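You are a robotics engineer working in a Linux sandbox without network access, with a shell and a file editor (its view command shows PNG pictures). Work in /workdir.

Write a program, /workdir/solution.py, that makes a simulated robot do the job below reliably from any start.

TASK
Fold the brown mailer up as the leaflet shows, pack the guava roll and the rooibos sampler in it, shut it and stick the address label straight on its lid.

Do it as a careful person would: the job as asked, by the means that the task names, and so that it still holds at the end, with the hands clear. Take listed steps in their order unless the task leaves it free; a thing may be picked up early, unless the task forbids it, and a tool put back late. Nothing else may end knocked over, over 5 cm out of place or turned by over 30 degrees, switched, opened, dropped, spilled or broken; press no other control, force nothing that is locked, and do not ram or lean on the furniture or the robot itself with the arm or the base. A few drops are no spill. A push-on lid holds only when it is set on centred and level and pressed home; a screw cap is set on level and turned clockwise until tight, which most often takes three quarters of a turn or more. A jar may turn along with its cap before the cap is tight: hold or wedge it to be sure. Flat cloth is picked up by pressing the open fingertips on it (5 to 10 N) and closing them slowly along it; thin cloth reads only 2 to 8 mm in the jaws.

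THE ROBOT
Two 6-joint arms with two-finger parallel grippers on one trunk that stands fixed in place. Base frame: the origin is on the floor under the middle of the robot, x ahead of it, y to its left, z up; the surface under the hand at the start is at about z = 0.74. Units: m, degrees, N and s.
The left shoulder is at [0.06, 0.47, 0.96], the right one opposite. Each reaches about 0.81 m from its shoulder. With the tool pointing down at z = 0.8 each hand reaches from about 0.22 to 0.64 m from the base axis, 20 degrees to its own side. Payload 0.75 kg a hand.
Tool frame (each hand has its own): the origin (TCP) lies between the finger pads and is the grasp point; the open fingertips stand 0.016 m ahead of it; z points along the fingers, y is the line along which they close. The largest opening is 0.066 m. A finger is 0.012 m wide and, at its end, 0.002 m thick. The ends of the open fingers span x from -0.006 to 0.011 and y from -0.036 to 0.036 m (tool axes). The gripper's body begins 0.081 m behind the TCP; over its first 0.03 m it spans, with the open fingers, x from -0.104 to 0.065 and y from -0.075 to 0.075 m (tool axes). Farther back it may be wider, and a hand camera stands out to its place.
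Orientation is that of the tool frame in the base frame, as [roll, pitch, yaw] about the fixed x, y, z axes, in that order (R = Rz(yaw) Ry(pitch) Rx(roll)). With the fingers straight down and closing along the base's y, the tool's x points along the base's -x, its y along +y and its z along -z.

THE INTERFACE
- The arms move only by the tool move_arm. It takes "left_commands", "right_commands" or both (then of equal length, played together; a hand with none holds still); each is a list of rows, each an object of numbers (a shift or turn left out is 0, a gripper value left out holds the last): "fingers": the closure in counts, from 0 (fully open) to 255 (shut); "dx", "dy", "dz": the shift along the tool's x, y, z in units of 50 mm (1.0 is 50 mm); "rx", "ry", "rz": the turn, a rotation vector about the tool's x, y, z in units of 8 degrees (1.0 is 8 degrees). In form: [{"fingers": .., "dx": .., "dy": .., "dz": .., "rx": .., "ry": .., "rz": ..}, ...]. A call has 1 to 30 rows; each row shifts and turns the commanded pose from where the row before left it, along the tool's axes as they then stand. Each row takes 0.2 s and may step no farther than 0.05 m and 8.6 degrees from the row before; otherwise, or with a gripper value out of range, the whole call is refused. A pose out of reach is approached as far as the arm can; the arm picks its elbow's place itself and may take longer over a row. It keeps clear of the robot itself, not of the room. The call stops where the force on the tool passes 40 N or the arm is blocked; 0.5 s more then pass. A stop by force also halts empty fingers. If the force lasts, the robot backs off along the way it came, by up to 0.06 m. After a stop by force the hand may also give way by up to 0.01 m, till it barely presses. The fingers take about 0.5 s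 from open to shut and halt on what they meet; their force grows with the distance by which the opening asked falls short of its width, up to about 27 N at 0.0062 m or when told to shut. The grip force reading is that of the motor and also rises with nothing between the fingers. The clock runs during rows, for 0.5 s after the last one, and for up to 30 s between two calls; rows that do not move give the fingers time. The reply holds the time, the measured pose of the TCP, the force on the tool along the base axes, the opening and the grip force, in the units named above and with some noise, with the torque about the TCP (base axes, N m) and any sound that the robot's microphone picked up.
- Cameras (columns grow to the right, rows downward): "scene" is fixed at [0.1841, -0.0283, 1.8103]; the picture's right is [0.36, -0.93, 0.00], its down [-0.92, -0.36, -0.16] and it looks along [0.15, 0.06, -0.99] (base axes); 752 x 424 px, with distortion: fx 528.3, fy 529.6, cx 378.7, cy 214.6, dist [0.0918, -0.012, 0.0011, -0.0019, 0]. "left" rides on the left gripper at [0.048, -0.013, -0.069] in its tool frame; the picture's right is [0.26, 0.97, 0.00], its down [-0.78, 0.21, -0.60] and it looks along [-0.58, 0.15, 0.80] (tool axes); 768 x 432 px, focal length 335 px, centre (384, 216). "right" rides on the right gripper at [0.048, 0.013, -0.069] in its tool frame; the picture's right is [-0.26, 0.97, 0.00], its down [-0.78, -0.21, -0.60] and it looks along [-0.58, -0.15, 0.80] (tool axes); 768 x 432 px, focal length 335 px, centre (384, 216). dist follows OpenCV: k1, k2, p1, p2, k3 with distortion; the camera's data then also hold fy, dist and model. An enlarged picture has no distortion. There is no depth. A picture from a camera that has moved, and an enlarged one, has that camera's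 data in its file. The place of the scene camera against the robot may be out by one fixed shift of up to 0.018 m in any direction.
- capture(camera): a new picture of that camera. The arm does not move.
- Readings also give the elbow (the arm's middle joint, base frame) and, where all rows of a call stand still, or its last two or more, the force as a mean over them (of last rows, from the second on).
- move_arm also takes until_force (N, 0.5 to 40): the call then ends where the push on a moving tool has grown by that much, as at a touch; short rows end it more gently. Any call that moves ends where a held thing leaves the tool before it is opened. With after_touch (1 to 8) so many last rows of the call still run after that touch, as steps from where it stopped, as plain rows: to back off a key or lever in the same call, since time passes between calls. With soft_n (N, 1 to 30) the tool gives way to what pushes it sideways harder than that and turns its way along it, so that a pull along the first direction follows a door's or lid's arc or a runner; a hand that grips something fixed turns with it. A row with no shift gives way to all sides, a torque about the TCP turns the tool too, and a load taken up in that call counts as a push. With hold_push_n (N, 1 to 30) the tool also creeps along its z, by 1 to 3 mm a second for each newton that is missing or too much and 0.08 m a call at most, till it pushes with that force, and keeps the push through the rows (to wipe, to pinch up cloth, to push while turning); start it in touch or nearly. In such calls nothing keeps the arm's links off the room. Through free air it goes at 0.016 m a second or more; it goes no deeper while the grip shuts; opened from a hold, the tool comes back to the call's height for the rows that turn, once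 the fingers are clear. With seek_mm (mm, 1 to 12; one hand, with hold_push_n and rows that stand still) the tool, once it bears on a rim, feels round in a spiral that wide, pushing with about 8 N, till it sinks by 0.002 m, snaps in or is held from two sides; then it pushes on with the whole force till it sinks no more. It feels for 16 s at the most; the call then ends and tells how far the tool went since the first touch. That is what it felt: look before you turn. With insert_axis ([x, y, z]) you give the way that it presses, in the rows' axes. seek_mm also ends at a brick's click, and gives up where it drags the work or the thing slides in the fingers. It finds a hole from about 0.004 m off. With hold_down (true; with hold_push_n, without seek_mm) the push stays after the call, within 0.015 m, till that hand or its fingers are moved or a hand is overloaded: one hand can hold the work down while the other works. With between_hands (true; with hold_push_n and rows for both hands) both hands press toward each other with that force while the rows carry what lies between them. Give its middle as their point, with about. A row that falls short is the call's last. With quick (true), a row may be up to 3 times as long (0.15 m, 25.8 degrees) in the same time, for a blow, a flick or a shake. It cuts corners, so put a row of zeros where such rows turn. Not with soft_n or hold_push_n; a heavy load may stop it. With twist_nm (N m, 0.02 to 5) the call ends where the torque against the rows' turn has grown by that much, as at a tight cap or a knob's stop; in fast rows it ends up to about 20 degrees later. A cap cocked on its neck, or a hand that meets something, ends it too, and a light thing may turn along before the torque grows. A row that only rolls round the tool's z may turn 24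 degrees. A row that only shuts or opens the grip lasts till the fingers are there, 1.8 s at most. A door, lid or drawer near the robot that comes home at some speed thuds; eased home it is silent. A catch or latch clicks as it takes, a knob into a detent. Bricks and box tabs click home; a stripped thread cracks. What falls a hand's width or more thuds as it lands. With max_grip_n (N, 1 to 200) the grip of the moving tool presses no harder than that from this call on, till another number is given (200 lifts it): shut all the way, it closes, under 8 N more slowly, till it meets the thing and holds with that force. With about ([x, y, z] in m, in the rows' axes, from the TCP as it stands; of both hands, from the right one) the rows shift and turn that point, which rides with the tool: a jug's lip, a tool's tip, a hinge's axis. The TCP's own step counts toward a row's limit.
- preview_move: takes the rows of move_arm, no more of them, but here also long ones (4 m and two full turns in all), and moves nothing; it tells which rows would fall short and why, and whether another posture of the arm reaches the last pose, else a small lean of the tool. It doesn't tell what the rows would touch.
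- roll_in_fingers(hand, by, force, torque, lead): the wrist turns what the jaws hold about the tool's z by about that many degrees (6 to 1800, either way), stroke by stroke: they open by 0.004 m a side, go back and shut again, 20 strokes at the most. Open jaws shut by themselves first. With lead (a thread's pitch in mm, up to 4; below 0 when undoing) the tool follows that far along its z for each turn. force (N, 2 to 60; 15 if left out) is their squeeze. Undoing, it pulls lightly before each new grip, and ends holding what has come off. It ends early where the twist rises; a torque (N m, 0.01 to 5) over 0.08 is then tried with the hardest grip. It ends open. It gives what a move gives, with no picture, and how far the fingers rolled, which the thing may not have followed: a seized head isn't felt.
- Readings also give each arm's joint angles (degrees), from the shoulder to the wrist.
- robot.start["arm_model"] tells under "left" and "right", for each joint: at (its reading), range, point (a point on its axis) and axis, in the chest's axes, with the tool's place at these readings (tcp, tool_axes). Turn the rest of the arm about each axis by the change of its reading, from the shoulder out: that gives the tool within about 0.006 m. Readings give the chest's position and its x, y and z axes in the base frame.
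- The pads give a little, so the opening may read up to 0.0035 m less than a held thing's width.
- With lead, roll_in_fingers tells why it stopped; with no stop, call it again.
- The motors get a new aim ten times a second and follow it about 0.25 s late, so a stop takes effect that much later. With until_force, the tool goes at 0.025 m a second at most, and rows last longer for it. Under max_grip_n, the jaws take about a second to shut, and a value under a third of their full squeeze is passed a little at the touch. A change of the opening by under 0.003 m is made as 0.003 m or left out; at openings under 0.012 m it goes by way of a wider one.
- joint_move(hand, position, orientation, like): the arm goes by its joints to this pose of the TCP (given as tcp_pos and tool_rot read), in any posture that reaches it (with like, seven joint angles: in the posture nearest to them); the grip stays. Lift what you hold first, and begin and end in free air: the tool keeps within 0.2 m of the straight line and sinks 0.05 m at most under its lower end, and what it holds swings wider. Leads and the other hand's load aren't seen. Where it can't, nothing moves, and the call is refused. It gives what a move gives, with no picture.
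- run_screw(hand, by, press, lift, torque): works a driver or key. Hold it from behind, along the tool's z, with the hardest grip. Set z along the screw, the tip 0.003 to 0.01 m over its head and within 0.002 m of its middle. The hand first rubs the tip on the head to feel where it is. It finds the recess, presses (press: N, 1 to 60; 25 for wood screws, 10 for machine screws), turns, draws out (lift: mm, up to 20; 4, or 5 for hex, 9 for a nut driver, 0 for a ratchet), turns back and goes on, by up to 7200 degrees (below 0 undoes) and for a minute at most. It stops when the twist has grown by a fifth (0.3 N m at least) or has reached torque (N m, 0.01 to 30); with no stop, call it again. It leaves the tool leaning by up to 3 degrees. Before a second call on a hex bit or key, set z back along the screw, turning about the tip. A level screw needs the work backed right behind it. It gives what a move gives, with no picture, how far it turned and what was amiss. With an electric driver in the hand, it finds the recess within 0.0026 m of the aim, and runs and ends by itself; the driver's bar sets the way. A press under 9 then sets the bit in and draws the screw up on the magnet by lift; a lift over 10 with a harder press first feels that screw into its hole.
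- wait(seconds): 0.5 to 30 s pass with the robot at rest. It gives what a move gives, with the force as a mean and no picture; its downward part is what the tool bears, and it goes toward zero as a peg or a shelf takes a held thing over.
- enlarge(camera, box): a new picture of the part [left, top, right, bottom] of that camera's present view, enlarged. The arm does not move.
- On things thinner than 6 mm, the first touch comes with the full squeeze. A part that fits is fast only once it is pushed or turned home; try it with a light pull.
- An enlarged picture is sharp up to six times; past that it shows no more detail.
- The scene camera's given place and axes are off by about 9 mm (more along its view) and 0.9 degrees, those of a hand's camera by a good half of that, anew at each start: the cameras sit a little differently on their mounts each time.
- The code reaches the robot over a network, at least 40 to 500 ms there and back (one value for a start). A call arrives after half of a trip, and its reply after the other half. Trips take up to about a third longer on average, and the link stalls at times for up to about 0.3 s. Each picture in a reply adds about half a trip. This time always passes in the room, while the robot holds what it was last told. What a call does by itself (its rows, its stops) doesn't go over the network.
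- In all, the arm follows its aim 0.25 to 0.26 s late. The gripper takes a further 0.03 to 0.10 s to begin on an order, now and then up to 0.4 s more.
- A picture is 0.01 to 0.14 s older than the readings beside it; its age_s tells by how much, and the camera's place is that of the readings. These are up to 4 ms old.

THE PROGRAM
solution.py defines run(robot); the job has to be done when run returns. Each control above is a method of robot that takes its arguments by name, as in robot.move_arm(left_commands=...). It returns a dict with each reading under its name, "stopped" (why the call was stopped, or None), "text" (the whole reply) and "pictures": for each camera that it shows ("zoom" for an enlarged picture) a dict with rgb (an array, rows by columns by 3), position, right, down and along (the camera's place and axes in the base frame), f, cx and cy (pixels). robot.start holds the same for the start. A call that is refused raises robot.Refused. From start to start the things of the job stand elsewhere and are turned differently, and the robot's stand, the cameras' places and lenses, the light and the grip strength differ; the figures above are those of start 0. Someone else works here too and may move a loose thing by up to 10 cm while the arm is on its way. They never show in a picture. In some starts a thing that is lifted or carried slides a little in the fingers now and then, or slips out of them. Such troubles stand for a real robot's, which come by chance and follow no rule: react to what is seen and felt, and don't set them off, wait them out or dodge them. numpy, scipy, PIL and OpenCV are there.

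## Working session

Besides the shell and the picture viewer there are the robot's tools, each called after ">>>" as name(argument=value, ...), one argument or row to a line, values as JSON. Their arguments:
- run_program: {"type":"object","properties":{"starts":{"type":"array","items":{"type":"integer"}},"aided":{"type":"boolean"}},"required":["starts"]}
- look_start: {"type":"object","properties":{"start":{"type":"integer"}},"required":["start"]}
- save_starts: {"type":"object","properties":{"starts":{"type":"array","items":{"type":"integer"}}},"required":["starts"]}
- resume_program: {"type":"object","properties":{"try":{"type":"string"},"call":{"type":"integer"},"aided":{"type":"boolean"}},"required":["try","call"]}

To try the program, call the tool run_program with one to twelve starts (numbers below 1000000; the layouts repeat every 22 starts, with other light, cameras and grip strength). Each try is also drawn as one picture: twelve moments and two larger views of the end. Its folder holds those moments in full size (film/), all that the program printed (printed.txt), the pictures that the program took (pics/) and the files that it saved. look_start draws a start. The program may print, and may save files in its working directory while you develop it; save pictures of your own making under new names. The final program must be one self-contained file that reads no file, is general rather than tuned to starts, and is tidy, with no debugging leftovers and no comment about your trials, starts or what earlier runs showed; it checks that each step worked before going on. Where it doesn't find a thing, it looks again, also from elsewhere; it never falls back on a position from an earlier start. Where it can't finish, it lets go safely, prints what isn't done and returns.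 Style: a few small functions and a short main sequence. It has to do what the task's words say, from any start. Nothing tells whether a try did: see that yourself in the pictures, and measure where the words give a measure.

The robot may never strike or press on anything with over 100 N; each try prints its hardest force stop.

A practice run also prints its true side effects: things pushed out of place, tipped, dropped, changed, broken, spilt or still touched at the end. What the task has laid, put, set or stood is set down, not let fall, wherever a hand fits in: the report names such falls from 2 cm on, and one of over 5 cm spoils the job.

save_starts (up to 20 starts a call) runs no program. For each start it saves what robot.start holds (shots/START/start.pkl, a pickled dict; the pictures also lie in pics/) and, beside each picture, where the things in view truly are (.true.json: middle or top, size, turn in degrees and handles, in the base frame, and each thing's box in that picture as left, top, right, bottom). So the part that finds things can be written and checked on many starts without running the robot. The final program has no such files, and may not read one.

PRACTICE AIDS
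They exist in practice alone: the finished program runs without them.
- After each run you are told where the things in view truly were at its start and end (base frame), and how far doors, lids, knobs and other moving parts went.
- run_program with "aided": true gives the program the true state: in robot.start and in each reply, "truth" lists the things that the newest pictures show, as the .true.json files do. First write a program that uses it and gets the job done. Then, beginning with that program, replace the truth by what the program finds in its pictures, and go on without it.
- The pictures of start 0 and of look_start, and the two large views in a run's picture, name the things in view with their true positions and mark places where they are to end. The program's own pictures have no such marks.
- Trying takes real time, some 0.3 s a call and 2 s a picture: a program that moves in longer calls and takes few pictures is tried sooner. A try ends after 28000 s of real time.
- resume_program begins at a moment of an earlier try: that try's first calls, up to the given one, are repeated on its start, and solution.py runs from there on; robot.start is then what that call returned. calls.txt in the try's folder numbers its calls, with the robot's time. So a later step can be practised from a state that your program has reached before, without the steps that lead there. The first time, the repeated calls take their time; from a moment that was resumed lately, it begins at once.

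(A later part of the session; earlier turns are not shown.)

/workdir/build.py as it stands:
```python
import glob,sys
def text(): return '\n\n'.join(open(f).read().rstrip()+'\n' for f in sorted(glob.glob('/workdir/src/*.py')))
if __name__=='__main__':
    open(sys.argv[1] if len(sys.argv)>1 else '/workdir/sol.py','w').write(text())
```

```bash
cd /workdir && ls && cat src/a_geometry.py src/b_arms.py src/c_mailer.py
```

```text
__pycache__
an1.py
an2.py
build.py
cal21.pkl
calib1.py
calib2.py
calib3.py
check.py
ck
d.sh
dev.py
devh.py
dry.py
lab.py
model.py
mont.py
ops.py
opt.py
pics
plot.py
runs
shots
sol.py
solution.py
src
start0
v
"""Fold the mailer, pack it, shut it and label it.

Lengths are millimetres, angles degrees, poses 4x4 matrices. The world frame is the robot's
base frame raised to the table top. The mailer's frame has its origin under the middle of its
floor, with u to its right, v toward its lid and w up.
"""
import cv2
import numpy as np
from scipy.ndimage import map_coordinates
from scipy.optimize import least_squares
from scipy.spatial.transform import Rotation

TABLE = np.array([0.0, 0.0, 740.0])
X, Y, Z = np.eye(3)
LEFT, RIGHT = -1, 1
FRONT, BACK = -1, 1


class Trouble(Exception):
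    """A step did not go as planned."""


# ---------------------------------------------------------------- geometry

def vec(*parts):
    return np.array(parts, float)


def unit(v):
    return np.asarray(v, float) / np.linalg.norm(v)


def sin(degrees):
    return np.sin(np.radians(degrees))


def cos(degrees):
    return np.cos(np.radians(degrees))


def wrap(degrees, period=360):
    return (degrees + period / 2) % period - period / 2


def spin(rotation_vector):
    return cv2.Rodrigues(np.radians(np.asarray(rotation_vector, float)))[0]


def spin_of(R):
    return Rotation.from_matrix(R).as_rotvec(degrees=True)


def pose(p=(0, 0, 0), R=np.eye(3)):
    T = np.eye(4)
    T[:3, :3], T[:3, 3] = R, p
    return T


def flat_pose(x, y, yaw):
    return pose((x, y, 0), spin(Z * yaw))


def yaw_of(T):
    return np.degrees(np.arctan2(T[1, 0], T[0, 0]))


def inverse(T):
    return pose(-T[:3, :3].T @ T[:3, 3], T[:3, :3].T)


def carry(T, points):
    return np.asarray(points, float) @ T[:3, :3].T + T[:3, 3]


def between(A, B, share):
    turn = spin_of(A[:3, :3].T @ B[:3, :3])
    return pose(A[:3, 3] + share * (B[:3, 3] - A[:3, 3]), A[:3, :3] @ spin(share * turn))


def steps_between(A, B, stride, swing):
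    far = np.linalg.norm(B[:3, 3] - A[:3, 3]) / stride
    round_ = np.linalg.norm(spin_of(A[:3, :3].T @ B[:3, :3])) / swing
    return int(max(1, np.ceil(far), np.ceil(round_)))


def tool_axes(pointing, camera_side):
    z = unit(pointing)
    y = unit(np.cross(z, camera_side))
    return np.stack([np.cross(y, z), y, z], 1)


def heading(azimuth):
    return vec(cos(azimuth), sin(azimuth), 0)


def level_jaws(azimuth, tilt):
    """Fingers leaning from straight down toward the azimuth, side by side, camera below."""
    return tool_axes(heading(azimuth) * sin(tilt) - Z * cos(tilt), -heading(azimuth) * cos(tilt) - Z * sin(tilt))


def stacked_jaws(azimuth, tilt, camera_side):
    """Fingers leaning toward the azimuth, one ahead of the other."""
    pointing = heading(azimuth) * sin(tilt) - Z * cos(tilt)
    across = heading(azimuth + 90)
    return tool_axes(pointing, across * np.sign(across @ camera_side))


def tip_at(point, R, gap=0, finger=Z):
    """TCP pose with a fingertip at the point: of jaws open by gap, the one on the side `finger`."""
    tip = vec(4.2, gap / 2 * np.sign(R[:, 1] @ finger), 15.5)
    return pose(np.asarray(point, float) - R @ tip, R)
# ---------------------------------------------------------------- arms

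OPEN = 66.0
JOINT_RANGE = np.array([[-175, -104, 2, -175, -105, -175], [175, 70, 178, 175, 126, 175]])
STIFFNESS = vec(160, 250, 350, 68, 50, 10) * 1000 * np.pi / 180  # N mm a degree


class Arm:
    """Kinematics of one arm, and how its true pose differs from its readings."""

    def __init__(self, side):
        self.side = side
        self.name = "left" if side == LEFT else "right"
        self.shoulder = vec(60, -470 * side, 220)
        self.offsets = np.zeros(6)
        self.shift = np.zeros(3)
        self.mount = None
        self.command = self.goal = None
        self.sense = np.zeros(6)
        self.trim = np.zeros(6)
        self.gap = OPEN

    def chain(self, q):
        """A point on each joint, the joints' axes, and the TCP's pose."""
        R = spin(Z * self.side * q[0])
        axes = [Z * self.side, R[:, 1], R[:, 1]]
        R = R @ spin(Y * q[1])
        elbow = self.shoulder + R @ vec(59.55, 0, 300)
        R = R @ spin(Y * (q[2] - 90)) @ spin(X * self.side * q[3])
        wrist = elbow + R[:, 0] * 300
        axes += [R[:, 0] * self.side, R[:, 1]]
        R = R @ spin(Y * q[4]) @ spin(X * self.side * q[5])
        axes.append(R[:, 0] * self.side)
        tcp = pose(wrist + R[:, 0] * 199.7, R @ spin(Y * 90))
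        return np.array([self.shoulder] * 2 + [elbow] * 2 + [wrist] * 2), np.array(axes), tcp

    def solve(self, T):
        """Joint angles, elbow up, for a pose of the TCP."""
        upper, crank = np.hypot(300, 59.55), np.arctan2(59.55, 300)
        w = T[:3, 3] - T[:3, 2] * 199.7 - self.shoulder
        span = np.linalg.norm(w)
        if span > upper + 299:
            raise Trouble(f"a pose is out of the {self.name} arm's reach")
        azimuth, rise = np.arctan2(w[1], w[0]), np.arcsin(w[2] / span)
        first = rise + np.arccos((upper ** 2 + span ** 2 - 300 ** 2) / (2 * upper * span))
        second = rise - np.arccos((300 ** 2 + span ** 2 - upper ** 2) / (600 * span))
        out = heading(np.degrees(azimuth))
        forearm, across = out * np.cos(second) + Z * np.sin(second), np.cross(Z, out)
        z, y = T[:3, 2], T[:3, 1]
        bend_axis = unit(np.cross(forearm, z))
        q = np.degrees([azimuth, np.pi / 2 - first - crank, first - second + crank,
                        np.arctan2(z @ across, -z @ np.cross(forearm, across)), np.arccos(z @ forearm),
                        np.arctan2(np.cross(bend_axis, y) @ z, bend_axis @ y)])
        return q * [self.side, 1, 1, self.side, 1, self.side]

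    def joints_for(self, T):
        """The readings at which the TCP truly has this pose."""
        q = self.solve(pose(-self.shift) @ T) - self.offsets
        if np.any(q < JOINT_RANGE[0] + 2) or np.any(q > JOINT_RANGE[1] - 2):
            raise Trouble(f"a pose is past a joint's stop of the {self.name} arm")
        return q

    def true_pose(self, q):
        return pose(self.shift) @ self.chain(q + self.offsets)[2]

    def weight_torques(self, q):
        points, axes, tcp = self.chain(q)
        shoulder, elbow, wrist = points[::2]
        masses = [(0.79, (shoulder + elbow) / 2), (0.32, elbow + 0.35 * (wrist - elbow)),
                  (0.41, elbow + 0.83 * (wrist - elbow)), (0.115, wrist + 47 * tcp[:3, 2]),
                  (0.6, wrist + 110 * tcp[:3, 2] - 25 * tcp[:3, 0])]
        return [sum(np.cross(c - points[j], -Z * 0.00981 * m) @ axes[j] for m, c in masses[j - 1:]) for j in (1, 3)]

    def command_for(self, q, before, push):
        """The pose to command so that, despite friction and sag, the joints get to q and exert the push."""
        self.sense = np.clip(self.sense + (q - before) / 0.15, -1, 1)
        lead = np.zeros(6)
        if push is not None:
            points, axes, tcp = self.chain(q)
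            lead = np.cross(axes, tcp[:3, 3] + 15 * tcp[:3, 2] - points) @ push / STIFFNESS
            self.sense = vec(0, np.sign(lead[1]), 0, 0, 0, 0)
        shoulder, roll = self.weight_torques(q)
        lead += vec(0, 0.72 - 0.18 * shoulder, -0.23 * (self.side == RIGHT), 1.5 * roll, 0, 0)
        lead += vec(0.18, 0.47 + 0.095 * shoulder, 0.47, 0.2, 0.28, 0.2) * self.sense
        return self.chain(q + lead + self.trim)[2]


def row_between(A, B):
    step = inverse(A) @ B
    values = np.r_[step[:3, 3] / 50, spin_of(step[:3, :3]) / 8]
    return dict(zip(("dx", "dy", "dz", "rx", "ry", "rz"), map(float, values)))


def counts(gap):
    return int(round(np.clip(255 * (1 - gap / OPEN), 0, 255)))


class Rig:
    """Both arms, moved along true poses of their TCPs."""

    def __init__(self, robot):
        self.robot = robot
        self.reply = robot.start
        self.arms = {side: Arm(side) for side in (LEFT, RIGHT)}
        for side in self.arms:
            self.rebase(side)

    def read(self, side, what):
        return np.array(self.reply[f"{self.arms[side].name}_{what}"])

    def read_pose(self, side):
        R = Rotation.from_euler("xyz", self.read(side, "tool_rot"), degrees=True).as_matrix()
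        return pose(self.read(side, "tcp_pos") * 1000 - TABLE, R)

    def joints(self, side):
        return self.read(side, "joint angles")[[0, 1, 3, 4, 5, 6]]

    def where(self, side):
        arm, q = self.arms[side], self.joints(side)
        return pose(self.read_pose(side)[:3, 3] - arm.chain(q)[2][:3, 3]) @ arm.true_pose(q)

    def opening(self, side):
        return 1000 * float(self.read(side, "opening"))

    def rebase(self, side):
        self.arms[side].command, self.arms[side].goal = self.read_pose(side), self.where(side)

    def track(self, ways, stride, swing):
        """Cuts each hand's waypoints (pose, or pose and gap) into equally many short steps."""
        tracks = {side: [(self.arms[side].goal, self.arms[side].gap)] for side in ways}
        for i in range(max(map(len, ways.values()))):
            legs = {}
            for side, way in ways.items():
                end = way[min(i, len(way) - 1)]
                legs[side] = tracks[side][-1] + (end if isinstance(end, tuple) else (end, tracks[side][-1][1]))
            n = max(steps_between(A, B, stride, swing) for A, _, B, _ in legs.values())
            for side, (A, a, B, b) in legs.items():
                tracks[side] += [(between(A, B, k / n), a + (b - a) * k / n) for k in range(1, n + 1)]
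        return tracks

    def move(self, ways, stride=30, swing=7, push=None, rest=0, **options):
        """Moves the hands named in ways through their waypoints; push is a force for each to exert."""
        tracks = self.track(ways, stride, swing)
        joints = {side: [self.arms[side].joints_for(T) for T, _ in tracks[side]] for side in ways}
        if any(np.abs(np.diff(q, axis=0)).max() > 60 for q in joints.values()):
            raise Trouble("a wrist would have to swing round on the way")
        rows = {side: [] for side in ways}
        for i in range(1, len(next(iter(tracks.values())))):
            aims = {side: self.arms[side].command_for(joints[side][i], joints[side][i - 1], push) for side in ways}
            n = max(steps_between(self.arms[side].command, aims[side], 49, 8.5) for side in ways)
            for side in ways:
                arm = self.arms[side]
                poses = [between(arm.command, aims[side], k / n) for k in range(n + 1)]
                rows[side] += [row_between(A, B) for A, B in zip(poses, poses[1:])]
                if tracks[side][i][1] != arm.gap:
                    rows[side][-n]["fingers"] = counts(tracks[side][i][1])
                arm.command, (arm.goal, arm.gap) = aims[side], tracks[side][i]
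        self.play({side: rows[side] + [{}] * rest for side in ways}, **options)

    def swing(self, ends):
        """Takes hands to these poses through free air, with each joint turning evenly."""
        ways = {}
        for side, end in ends.items():
            arm = self.arms[side]
            T, gap = end if isinstance(end, tuple) else (end, arm.gap)
            ways[side] = arm.joints_for(arm.goal), arm.joints_for(T), gap
        n = int(max(np.max(np.abs(b - a) / [4, 4, 4, 6, 6, 7]) for a, b, _ in ways.values())) + 1
        self.move({side: [(self.arms[side].true_pose(q), gap) for q in np.linspace(a, b, n + 1)[1:]]
                   for side, (a, b, gap) in ways.items()}, stride=60, swing=12)

    def settle(self, side):
        """Learns, in free air, by how much the joints have come to rest off their goal."""
        arm = self.arms[side]
        miss = arm.solve(pose(-arm.shift) @ arm.goal) - arm.solve(pose(-arm.shift) @ self.where(side))
        arm.trim = np.clip(arm.trim + 0.7 * miss, -1.5, 1.5)

    def play(self, rows, **options):
        for k in range(0, len(next(iter(rows.values()))), 30):
            batch = {self.arms[side].name + "_commands": rows[side][k:k + 30] for side in rows}
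            self.reply = self.robot.move_arm(**batch, **options)
            if self.reply["stopped"]:
                for side in rows:
                    self.rebase(side)
                raise Trouble(self.reply["stopped"])

    def jaws(self, side, gap, **options):
        self.arms[side].gap = gap
        self.play({side: [{"fingers": counts(gap)}]}, **options)

    def wait(self, seconds):
        self.reply = self.robot.wait(seconds=seconds)
# ---------------------------------------------------------------- the mailer

def mirrored(half):
    return half + [(-u, v) for u, v in half[::-1]]


def mailer_panels():
    """name: (parent, a point on its crease, the way it points when flat, outline when flat)."""
    panels = {
        "floor": (None, (0, 0), (1, 0), mirrored([(93.3, -56.6), (93.3, 56.6)])),
        ("wall", FRONT): ("floor", (0, -56.6), (0, -1),
                          mirrored([(3, -105.9), (8, -108.6), (11, -115.6), (90, -115.6), (90, -56.6)])),
        ("wall", BACK): ("floor", (0, 56.6), (0, 1), mirrored([(90, 56.6), (90, 115.6)])),
        "lid": (("wall", BACK), (0, 115.6), (0, 1), mirrored([(82.3, 115.6), (82.3, 225.1)])),
        "flap": ("lid", (0, 225.1), (0, 1),
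                 mirrored([(77.5, 225.1), (77.5, 256.5), (75.8, 264.8), (71.1, 271.9), (64, 276.6), (55.5, 278.3)])),
    }
    ear = [(90, 60.3), (139, 60.3), (143, 64), (143, 98), (120, 112), (90, 113.5)]
    wing = [(82.3, 116.8), (94, 120), (103, 126), (113, 135.5), (122.5, 148.5), (132.3, 165), (132.3, 201.5),
            (82.3, 219)]
    for s in (LEFT, RIGHT):
        def add(name, parent, outline, end=1):
            points = [(s * u, end * v) for u, v in outline][::s * end]
            panels[name] = (parent, (s * outline[0][0], 0), (s, 0), points)
        for end in (FRONT, BACK):
            add(("ear", s, end), ("wall", end), ear, end)
        add(("wing", s), "lid", wing)
        add(("outer", s), "floor", [(93.3, -58.2), (152.4, -58.2), (152.4, 58.2), (93.3, 58.2)])
        add(("top", s), ("outer", s), [(152.4, -54.2), (159.2, -54.2), (159.2, 54.2), (152.4, 54.2)])
        add(("inner", s), ("top", s), [(159.2, -54), (217.3, -51.3), (217.3, 51.3), (159.2, 54)])
    return panels


PANELS = mailer_panels()
CARD = 3.0


def panel_poses(angles):
    """For each panel, the pose that takes it from the flat blank to where these crease angles put it."""
    poses = {None: np.eye(4)}
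    for name, (parent, crease, way, _) in PANELS.items():
        R = spin(np.cross(vec(*way, 0), Z) * angles.get(name, 0))
        pivot = vec(*crease, CARD / 2)
        poses[name] = poses[parent] @ pose(pivot - R @ pivot, R)
    return poses
```

```bash
cd /workdir && cat devh.py ops.py solution.py d.sh
```

```text
"""dev harness: truth-based box pose, logging, checkpoints"""
import sys,pickle,os,importlib
sys.path.insert(0,'/workdir')
import build; open('/workdir/sol.py','w').write(build.text())
from sol import *
import sol
from dev import thing,project as dproject
np.set_printoptions(suppress=True,linewidth=200,precision=1)
SHORT={'right':'R','left':'L','front':'f','back':'b','outer':'o','inner':'i','wall':'W','ear':'E','top':'T','lid':'Lid','wing':'G','tuck':'Tuck','flap':''}
class Proxy:
    def __init__(s,robot,n=0): s._r=robot; s.n=n; s.start=robot.start; s.Refused=robot.Refused; s.truth={}; s.note(robot.start)
    def note(s,r):
        s.seen=[t['name'] for t in r.get('truth',[])]
        for t in r.get('truth',[]): s.truth[t['name']]=t
    def __getattr__(s,k):
        f=getattr(s._r,k)
        def g(**kw):
            s.n+=1; r=f(**kw)
            if k!='preview_move': s.note(r)
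            if k=='move_arm':
                for l in r['text'].split('\n'):
                    if not l.startswith(('time','left','right','chest','stopped')): print('  >>',l[:150])
            return r
        return g
def true_box(tr):
    m=tr['brown mailer']; c=np.array(m['centre'][:2]); zs=[]; 
    for k,v in {' left outer wall':(-93.3,0),' right outer wall':(93.3,0),' front wall':(0,-56.6),' back wall':(0,56.6)}.items():
        t=tr.get('brown mailer'+k)
        if t and 'pivot' in t: zs.append(((np.array(t['pivot'][:2])-c)@[1,1j])*np.conj(complex(*v)))
    yaw=np.degrees(np.angle(sum(zs))) if zs else m['yaw']
    if abs(wrap(yaw-m['yaw']))>0.8: yaw=m['yaw']
    return flat_pose(*c*1000,yaw)
class Dev(Rig):
    def __init__(s,robot,ck=None):
        super().__init__(Proxy(robot)); s.shots=[]; s.log=[]; s.last={}; s.quiet=2
        s.scene=pickle.load(open('/workdir/shots/21/start.pkl','rb'))['pictures']['scene']
        for side,h in((-1,'left'),(1,'right')):
            p,R,d,bt=pickle.load(open('/workdir/cal21.pkl','rb'))[h]; a=s.arms[side]; a.offsets=d; a.shift=bt*1000; a.mount=pose(p*1000,R); s.rebase(side)
        if ck:
            n,arms,tr=pickle.load(open(f'/workdir/ck/{ck}.pkl','rb')); s.robot.n=n; s.robot.truth={**tr,**s.robot.truth}
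            for k in arms: s.arms[k].__dict__.update(arms[k])
        s.locate()
    def locate(s): s.box=true_box({k:v for k,v in s.robot.truth.items() if k in s.robot.seen or k=='brown mailer'}); return s.box
    def expect(s,**a): pass
    def move(s,ways,**kw):
        Rig.move(s,ways,**kw)
        for k in ways: a=s.arms[k]; s.log.append(dict(side=k,goal=a.joints_for(a.goal),cmd=a.solve(a.command),q=s.joints(k),read=s.read_pose(k),sense=a.sense.copy(),kw=kw,F=s.read(k,'wrist_force'),n=s.robot.n))
    def mark(s,name):
        pickle.dump((s.robot.n,{k:a.__dict__ for k,a in s.arms.items()},s.robot.truth),open(f'/workdir/ck/{name}.pkl','wb')); print('CKPT',name,os.path.basename(os.getcwd()),'call',s.robot.n)
    def angles(s):
        o={''.join(SHORT[w] for w in k.split()[2:]):round(t['now']) for k,t in s.robot.truth.items() if k in s.robot.seen and 'now' in t and k.startswith('brown')}
        for k in s.robot.seen:
            t=s.robot.truth[k]; w=k.split()
            if w[-1] in('ear','wing'):
                a=s.box[:3,:3].T@t['axis']*(1 if w[2]=='left' else -1); e=-1 if 'front' in k else 1; n='lid@' if w[-1]=='wing' else w[3][0]+'W'
                if n not in o: o[n]=round(np.degrees(np.arctan2(a[2]*e,a[1])))
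        r={k:v for k,v in o.items() if abs(v)>2 and abs(v-s.last.get(k,999))>=s.quiet}; s.last.update(r); return r
    def say(s,tag,*sides):
        m=s.robot.truth['brown mailer']; I=inverse(s.box); o=[]
        for k in sides:
            T=I@s.where(k); e=carry(T,(4.2,0,15.5))-carry(I@s.arms[k].goal,(4.2,0,15.5))
            o.append(f"{'LR'[k>0]} e{np.round(e).astype(int)} F{np.round(I[:3,:3]@s.read(k,'wrist_force')).astype(int)} g{s.opening(k):.0f}")
        print(f"[{s.reply['time']:.0f}] {tag}",*o,np.round(carry(I,np.array(m['centre'])*1000-TABLE)).astype(int),f"y{m['yaw']:.0f}"+(f" t{m['tilt']}" if m['tilt'] else ''),' '.join(f'{k}={v}' for k,v in sorted(s.angles().items())))
    def go(s,ways,tag=None,**kw):
        B=s.box; f=lambda w:(B@w[0],w[1]) if isinstance(w,tuple) else B@w
        s.move({k:[f(w) for w in (v if isinstance(v,list) else [v])] for k,v in ways.items()},**kw)
        if tag is not None: s.say(tag,*ways)
    def fly(s,ends): s.swing({k:((s.box@w[0],w[1]) if isinstance(w,tuple) else s.box@w) for k,w in ends.items()})
    def zoom(s,c=(0,40,30),w=520):
        p=s.scene; P=(carry(s.box,c)+TABLE)/1000; q=dproject(p,P)[0]; w=w/1000*p['f']/np.linalg.norm(P-p['position']); h=w*424/752
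        r=s.robot.enlarge(camera='scene',box=[int(x) for x in(q[0]-w/2,q[1]-h/2,q[0]+w/2,q[1]+h/2)]); s.keep('scene',r['pictures']['zoom'])
    def snap(s,side):
        h=s.arms[side].name; s.keep(h,s.robot.capture(camera=h)['pictures'][h])
    def keep(s,cam,p):
        s.shots.append(dict(cam=cam,pic=p,truth=dict(s.robot.truth),seen=s.robot.seen,where={k:s.where(k) for k in s.arms},gap={k:s.opening(k) for k in s.arms},q={k:s.joints(k) for k in s.arms}))
    def save(s):
        from mont import mont
        pickle.dump(s.shots,open('shots.pkl','wb')); pickle.dump(s.log,open('log.pkl','wb'))
        if s.shots: mont([np.ascontiguousarray(x['pic']['rgb'][...,::-1]) for x in s.shots],'/workdir/v/last.png',2 if len(s.shots)<5 else 3,1 if len(s.shots)<5 else .68,list(range(len(s.shots))))
def runner(f,ck=None):
    def run(robot):
        b=sys.modules[__name__].Dev(robot,ck)
        try: f(b)
        except Trouble as e: print('TROUBLE',e); b.say('',-1,1); b.zoom()
        finally: b.save()
    return run
from devh import *
def press(b,side,uv,R,gap,z=3.5,f=13):
    b.go({side:(tip_at((*uv,z+25),R),gap)}); b.go({side:[tip_at((*uv,z+8),R)]}); b.go({side:tip_at((*uv,z+1),R)},stride=3); b.go({side:tip_at((*uv,z),R)},push=-Z*f)
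def lift_off(b,side,dz=40):
    b.move({side:[pose(Z*dz)@b.arms[side].goal]})
def arc(H,out,th,r,off=0):
    return np.array(H,float)+(out*cos(th)+Z*sin(th))*r+(out*sin(th)-Z*cos(th))*off
def az_of(d): return np.degrees(np.arctan2(d[1],d[0]))
def edge_lift(b,side,H,out,r,cam,z0=1,top=50,ov=(14,9),n=6,tilt=8,leave=True):
    R=stacked_jaws(az_of(-out),tilt,cam); H=vec(*H,z0); P=lambda p:tip_at(p,R,OPEN,out)
    b.go({side:(P(arc(H,out,0,r+12)+Z*12),OPEN)}); b.go({side:P(arc(H,out,0,r+12)-Z*1.5)},stride=4)
    b.go({side:P(arc(H,out,0,r-ov[0])-Z*1.5)},stride=6)
    b.go({side:[P(arc(H,out,t,r-np.interp(t,[0,top],ov))) for t in np.linspace(0,top,n+1)[1:]]},tag='lifted')
    if leave: b.go({side:P(arc(H,out,top*.7,r+18))})
def wing_pose(wall,lam,gam,dl,s=70,d=25):
    es=vec(0,cos(lam),sin(lam)); n=vec(0,-sin(lam),cos(lam)); dd=vec(-cos(gam),0,0)+n*sin(gam)
    return tip_at(vec(-82.3,56.6+59*cos(wall),1.5+59*sin(wall))+es*s+dd*d, tool_axes(-dd*cos(dl)-es*sin(dl),es))
def press(b,side,uv,R,gap,z=3.5,f=13):
    back=-R[:,2]; p=vec(*uv,z)
    b.go({side:[(tip_at(p+back*35+Z*12,R),gap),tip_at(p+Z*8,R)]}); b.go({side:tip_at(p+Z,R)},stride=3); b.go({side:tip_at(p,R)},push=-Z*f)
TIP=vec(4.2,0,15.5)
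def drag(b,to,u=125,f=6):
    R={s:level_jaws(90+90*s,25) for s in(-1,1)}; P=lambda z:{s:(tip_at((s*u,0,z),R[s]),0) for s in R}
    b.go(P(40)); b.go(P(12)); b.go(P(6),stride=3); b.go(P(5),push=-Z*f)
    on={s:inverse(b.box)@b.where(s) for s in R}; want={s:carry(to@on[s],TIP) for s in R}
    b.box=to; b.go(P(5),push=-Z*f,stride=10,swing=2)
    for i in range(3):
        e={s:(want[s]-carry(b.where(s),TIP))*[1,1,0] for s in R}; print(e)
        if max(map(np.linalg.norm,e.values()))<3: break
        b.move({s:[pose(e[s])@b.arms[s].goal] for s in R},push=-Z*f,stride=4)
    b.say('dragged'); b.move({s:[pose(Z*3)@b.where(s),pose(Z*35)@b.where(s)] for s in R}); b.say('dragged'); b.locate()
def inward(s,az,tilt): return level_jaws(90+s*(90-az),tilt)
def ear_pose(s,e,phi,az,tilt,z,r=44):
    return tip_at(vec(s*90,e*57.5,z)+r*vec(s*cos(phi),-e*sin(phi),0)+5*vec(s*sin(phi),e*cos(phi),0),inward(s,az,tilt))
EAR={1:((-20,-22,48,12),(20,-10,50,13),(55,4,52,16),(90,5,52,19),(125,9,52,16),(155,14,52,12)),-1:((-20,26,46,11),(20,22,46,12),(55,16,46,16),(90,10,46,19),(125,0,46,16),(155,-12,48,12))}
def LR(s): return 'LR'[s>0]
def ears(b,s):
    b.fly({s:(tip_at((s*165,0,80),inward(s,5,46)),0)})
    for e in(1,-1):
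        P=[ear_pose(s,e,*a) for a in EAR[e]]
        b.go({s:[pose((s*25,0,62))@P[0],P[0]]},rest=1); b.settle(s); b.go({s:P[1:]},stride=10,tag='ear'); b.wait(8)
        b.go({s:[P[4],P[3],pose((s*25,0,10))@P[3],tip_at((s*160,0,75),inward(s,10,48))]},stride=15,tag='off'); b.expect(**{'ear'+LR(s)+'fb'[e>0]:90})
def upright(b,s):
    R=inward(s,-15,52); b.go({s:[tip_at((s*165,105,125),R),tip_at((s*112,105,122),R)]}); b.go({s:tip_at((s*112,48,125),R)},stride=10,tag='lid')
    b.go({s:[tip_at((s*112,80,125),R),tip_at((s*160,80,125),R)]})
    R=inward(s,25,44); b.go({s:[tip_at((s*140,-85,80),R),tip_at((s*78,-80,48),R)]}); b.go({s:tip_at((s*78,-55,48),R)},stride=6,tag='front')
    b.go({s:[tip_at((s*78,-80,48),R),tip_at((s*140,-85,80),R)]},tag='off'); b.expect(wallb=85,wallf=85)
def side_pose(s,a,be,r,tilt,gap,lead=False,dz=0,v=-8):
    out=X*s; p=arc(arc(arc(vec(s*93.3,v,1.5+dz),out,a,59.1),out,a+min(90,be*.7),6.8),out,a+be,r,1.5)
    gap=min(gap,(96-s*p[0])/cos(tilt)) if be>60 else gap
    return tip_at(p,stacked_jaws(90+s*(90-.6*tilt),tilt,Y),gap,-out if lead else out),gap
def roll(b,s):
    P=lambda *a:side_pose(s,*a)
    b.fly({s:P(20,0,76,8,66)}); b.locate()
    b.go({s:P(9,0,71,8,66)},rest=1); b.settle(s); b.go({s:P(4,0,71,8,66)},rest=1,tag='hover'); b.settle(s); b.go({s:P(-.6,0,70,8,66)},stride=4,tag='land'); b.go({s:P(-.6,0,47,8,66)},stride=6)
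    b.go({s:[P(*a) for a in((10,0,49,8,66),(25,0,51,10,66),(45,0,50,12,66),(70,0,47,14,66),(94,0,44,14,66))]},stride=10,tag='up'); b.wait(2)
    b.go({s:[P(60,0,50,14,66),P(36,0,64,14,66)]},tag='off',stride=15,rest=2)
    b.go({s:[pose((s*20,0,25))@P(36,0,64,14,66)[0],pose((s*15,0,45))@P(36,0,64,14,66,1)[0],pose((s*15,0,0))@P(36,0,64,14,66,1)[0]]})
    b.go({s:[P(*a) for a in((50,0,50,15,66,1),(70,0,46,20,66,1),(90,0,42,25,66,1))]},stride=10,tag='up')
    b.go({s:[P(*a) for a in((91,30,42,25,66,1),(91,60,42,25,66,1,-2),(90,90,42,20,66,1,-4),(90,115,42,12,66,1,-8),(90,140,42,5,66,1,-11),(90,160,42,0,66,1,-13))]},stride=8,tag='160')
def home(b,s,gap=8,f=26):
    b.go({s:side_pose(s,90,180,42,0,gap,1,-13)},stride=3,rest=1,tag='shut'); print(b.read(s,'gripper_force'),(inverse(b.box)@b.where(s))[2,3]-15.5)
    b.move({s:[pose(-Z*5)@b.where(s)]},push=-Z*f,rest=2); b.say('down',s); print((inverse(b.box)@b.where(s))[2,3]-15.5)
    b.move({s:[b.where(s)]},push=-Z*4); b.say('eased',s)
    b.move({s:[(b.where(s),g) for g in(12,16,30)]}); b.say('open',s); lift_off(b,s,60); b.say('up'); b.expect(**{k+LR(s):90 for k in('outer','top','inner')})
    b.locate(); b.go({s:(wall_pose(s,85),0)}); press(b,s,(s*88.5,0),stacked_jaws(0,0,Y),0,62,22); b.say('pressed',s); lift_off(b,s,40); b.say('off')
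def wall_pose(s,z=28,v=-8): return tip_at((s*90,v,z),stacked_jaws(0,0,Y))
def shift(b,s,to):
    b.fly({s:(wall_pose(s,90),40)}); b.go({s:wall_pose(s)}); b.jaws(s,0); print(b.read(s,'gripper_force')); b.go({s:wall_pose(s,36)})
    b.box=to; b.go({s:wall_pose(s,36)},stride=20,swing=4); b.go({s:wall_pose(s,28)},stride=4); b.go({s:wall_pose(s,27)},push=-Z*8,rest=2); b.say('shifted',s); b.locate()
def pack(b,name,w,vc,z0,tilt):
    t=b.robot.truth[name]; c=np.array(t['centre'])*1000-TABLE; d=heading(t['yaw']); s=-1
    d=d*np.sign(d@(b.arms[s].shoulder-c)); R=tool_axes(-Z,d); G=tip_at((*c[:2],6),R)
    b.swing({s:(pose(Z*110)@G,OPEN)}); b.move({s:[pose(Z*25)@G]},rest=1); b.settle(s); b.move({s:[G]},stride=6)
    b.jaws(s,0,max_grip_n=6); print('grip',b.opening(s),b.read(s,'gripper_force')); lift_off(b,s,110)
    R=spin(X*tilt)@tool_axes(-Z,-X); P=tip_at(vec(0,vc-w/2,z0)+spin(X*tilt)@vec(0,w/2,6),R)
    b.fly({s:pose((0,-22,100-z0))@P}); b.go({s:[pose((0,-14,45))@P,pose((0,-3,12))@P]},stride=15,rest=1); b.settle(s); b.go({s:P},stride=4,tag='down')
    b.jaws(s,w+9,max_grip_n=200); b.go({s:[pose((0,-8,25))@P,pose((0,-35,110-z0))@P]},stride=15,tag='out'); b.locate()
    t=b.robot.truth[name]; print(carry(inverse(b.box),np.array(t['centre'])*1000-TABLE),t['yaw'],t['tilt'])
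def lid_frame(lam): return pose((0,56.6,60.5),spin(X*lam))
def on_lid(s,u,front,gap,lam=0,up=68,yaw=0,dl=10,finger=-Y):
    R=spin(Z*s*yaw)@tool_axes(-s*X*cos(dl)-Z*sin(dl),-Z)
    return lid_frame(lam)@tip_at((s*u,-front,up),R,gap,finger),gap
def wing_sweep(s,g,gap,yaw,r=38,lam=0): return on_lid(s,82.3+r*cos(g)+2*sin(g),r*sin(g)-2*cos(g),gap,lam,yaw=yaw)
def flap_pose(phi,az,r=42): return tip_at(arc(vec(50,56.6,170),Y,90+phi,r,4),inward(1,az,58))
import sys; sys.path.insert(0,'/workdir')
from ops import *
CK='tray'
def main(b):
    b.locate(); b.expect(wallb=90,wallf=90,**{k+s:90 for k in('outer','top','inner') for s in 'LR'})
    pack(b,'guava roll',40,9,3,19); b.zoom((0,20,60),420)
    pack(b,'rooibos sampler',46,16,20,23); b.zoom((0,20,60),420); b.mark('packed')
    b.fly({-1:(on_lid(-1,160,14,28)),1:(pose((30,15,40))@flap_pose(-20,-15),0)})
    b.go({-1:on_lid(-1,66,14,28)},stride=15); b.jaws(-1,0); b.say('held',-1); b.locate()
    b.go({1:flap_pose(-20,-15)})
    for p,a in((20,-15),(55,-8),(90,0),(120,10),(150,20)): b.expect(flap=p); b.go({1:flap_pose(p,a)},stride=10,tag='flap')
    b.wait(6); b.go({1:[flap_pose(120,10),flap_pose(85,0),pose((100,0,15))@flap_pose(85,0)]},tag='off'); b.expect(flap=88); b.mark('flap')
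    b.fly({1:on_lid(1,160,-18,40,yaw=15)}); b.go({1:wing_sweep(1,-25,40,15)})
    for a in((20,45,15),(55,50,10),(90,50,5),(120,38,0),(150,23,0),(176,0,0)): b.expect(wingR=a[0]); b.go({1:wing_sweep(1,*a)},stride=8,tag='wing')
    b.zoom((0,20,90),480); b.jaws(-1,28); b.go({-1:[on_lid(-1,150,14,28),on_lid(-1,150,-18,40,yaw=15),wing_sweep(-1,-25,40,15)]},tag='round')
    for a in((20,45,15),(55,50,10),(90,50,5),(120,37,0)): b.expect(wingL=a[0]); b.go({-1:wing_sweep(-1,*a)},stride=8,tag='wing')
    b.mark('wings')
    for l in(20,45): b.expect(lid=l); b.go({-1:wing_sweep(-1,120,37,0,lam=l),1:wing_sweep(1,176,0,0,lam=l)},swing=4,tag='lid')
    b.go({s:[wing_sweep(s,g,k,0,lam=45) for g,k in((120,39),(90,48),(70,48))]+[on_lid(s,135,38,48,45)] for s in(-1,1)},stride=10,rest=2,tag='let go'); b.zoom((0,20,60),420); b.mark('ajar')
run=runner(main,CK)
cd /workdir; python dry.py 2>&1 | python -c "
import sys,re
best={};other=[]
for l in sys.stdin:
    m=re.match(r'\[(\d+)\] (.*)',l)
    if not m: other.append(l.rstrip()[:220]); continue
    for k,v in re.findall(r'(\S+/\S+) (-?\d+)',l): best.setdefault(int(m[1]),{}); best[int(m[1])][k]=min(int(v),best[int(m[1])].get(k,99))
    for v in re.findall(r' d(\d+)',l): best.setdefault(int(m[1]),{}); best[int(m[1])]['reach']=max(int(v),best[int(m[1])].get('reach',0))
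for n in best: print(n,' '.join(f'{k}:{v}' for k,v in best[n].items()))
print('\n'.join(other[-6:]))"
```

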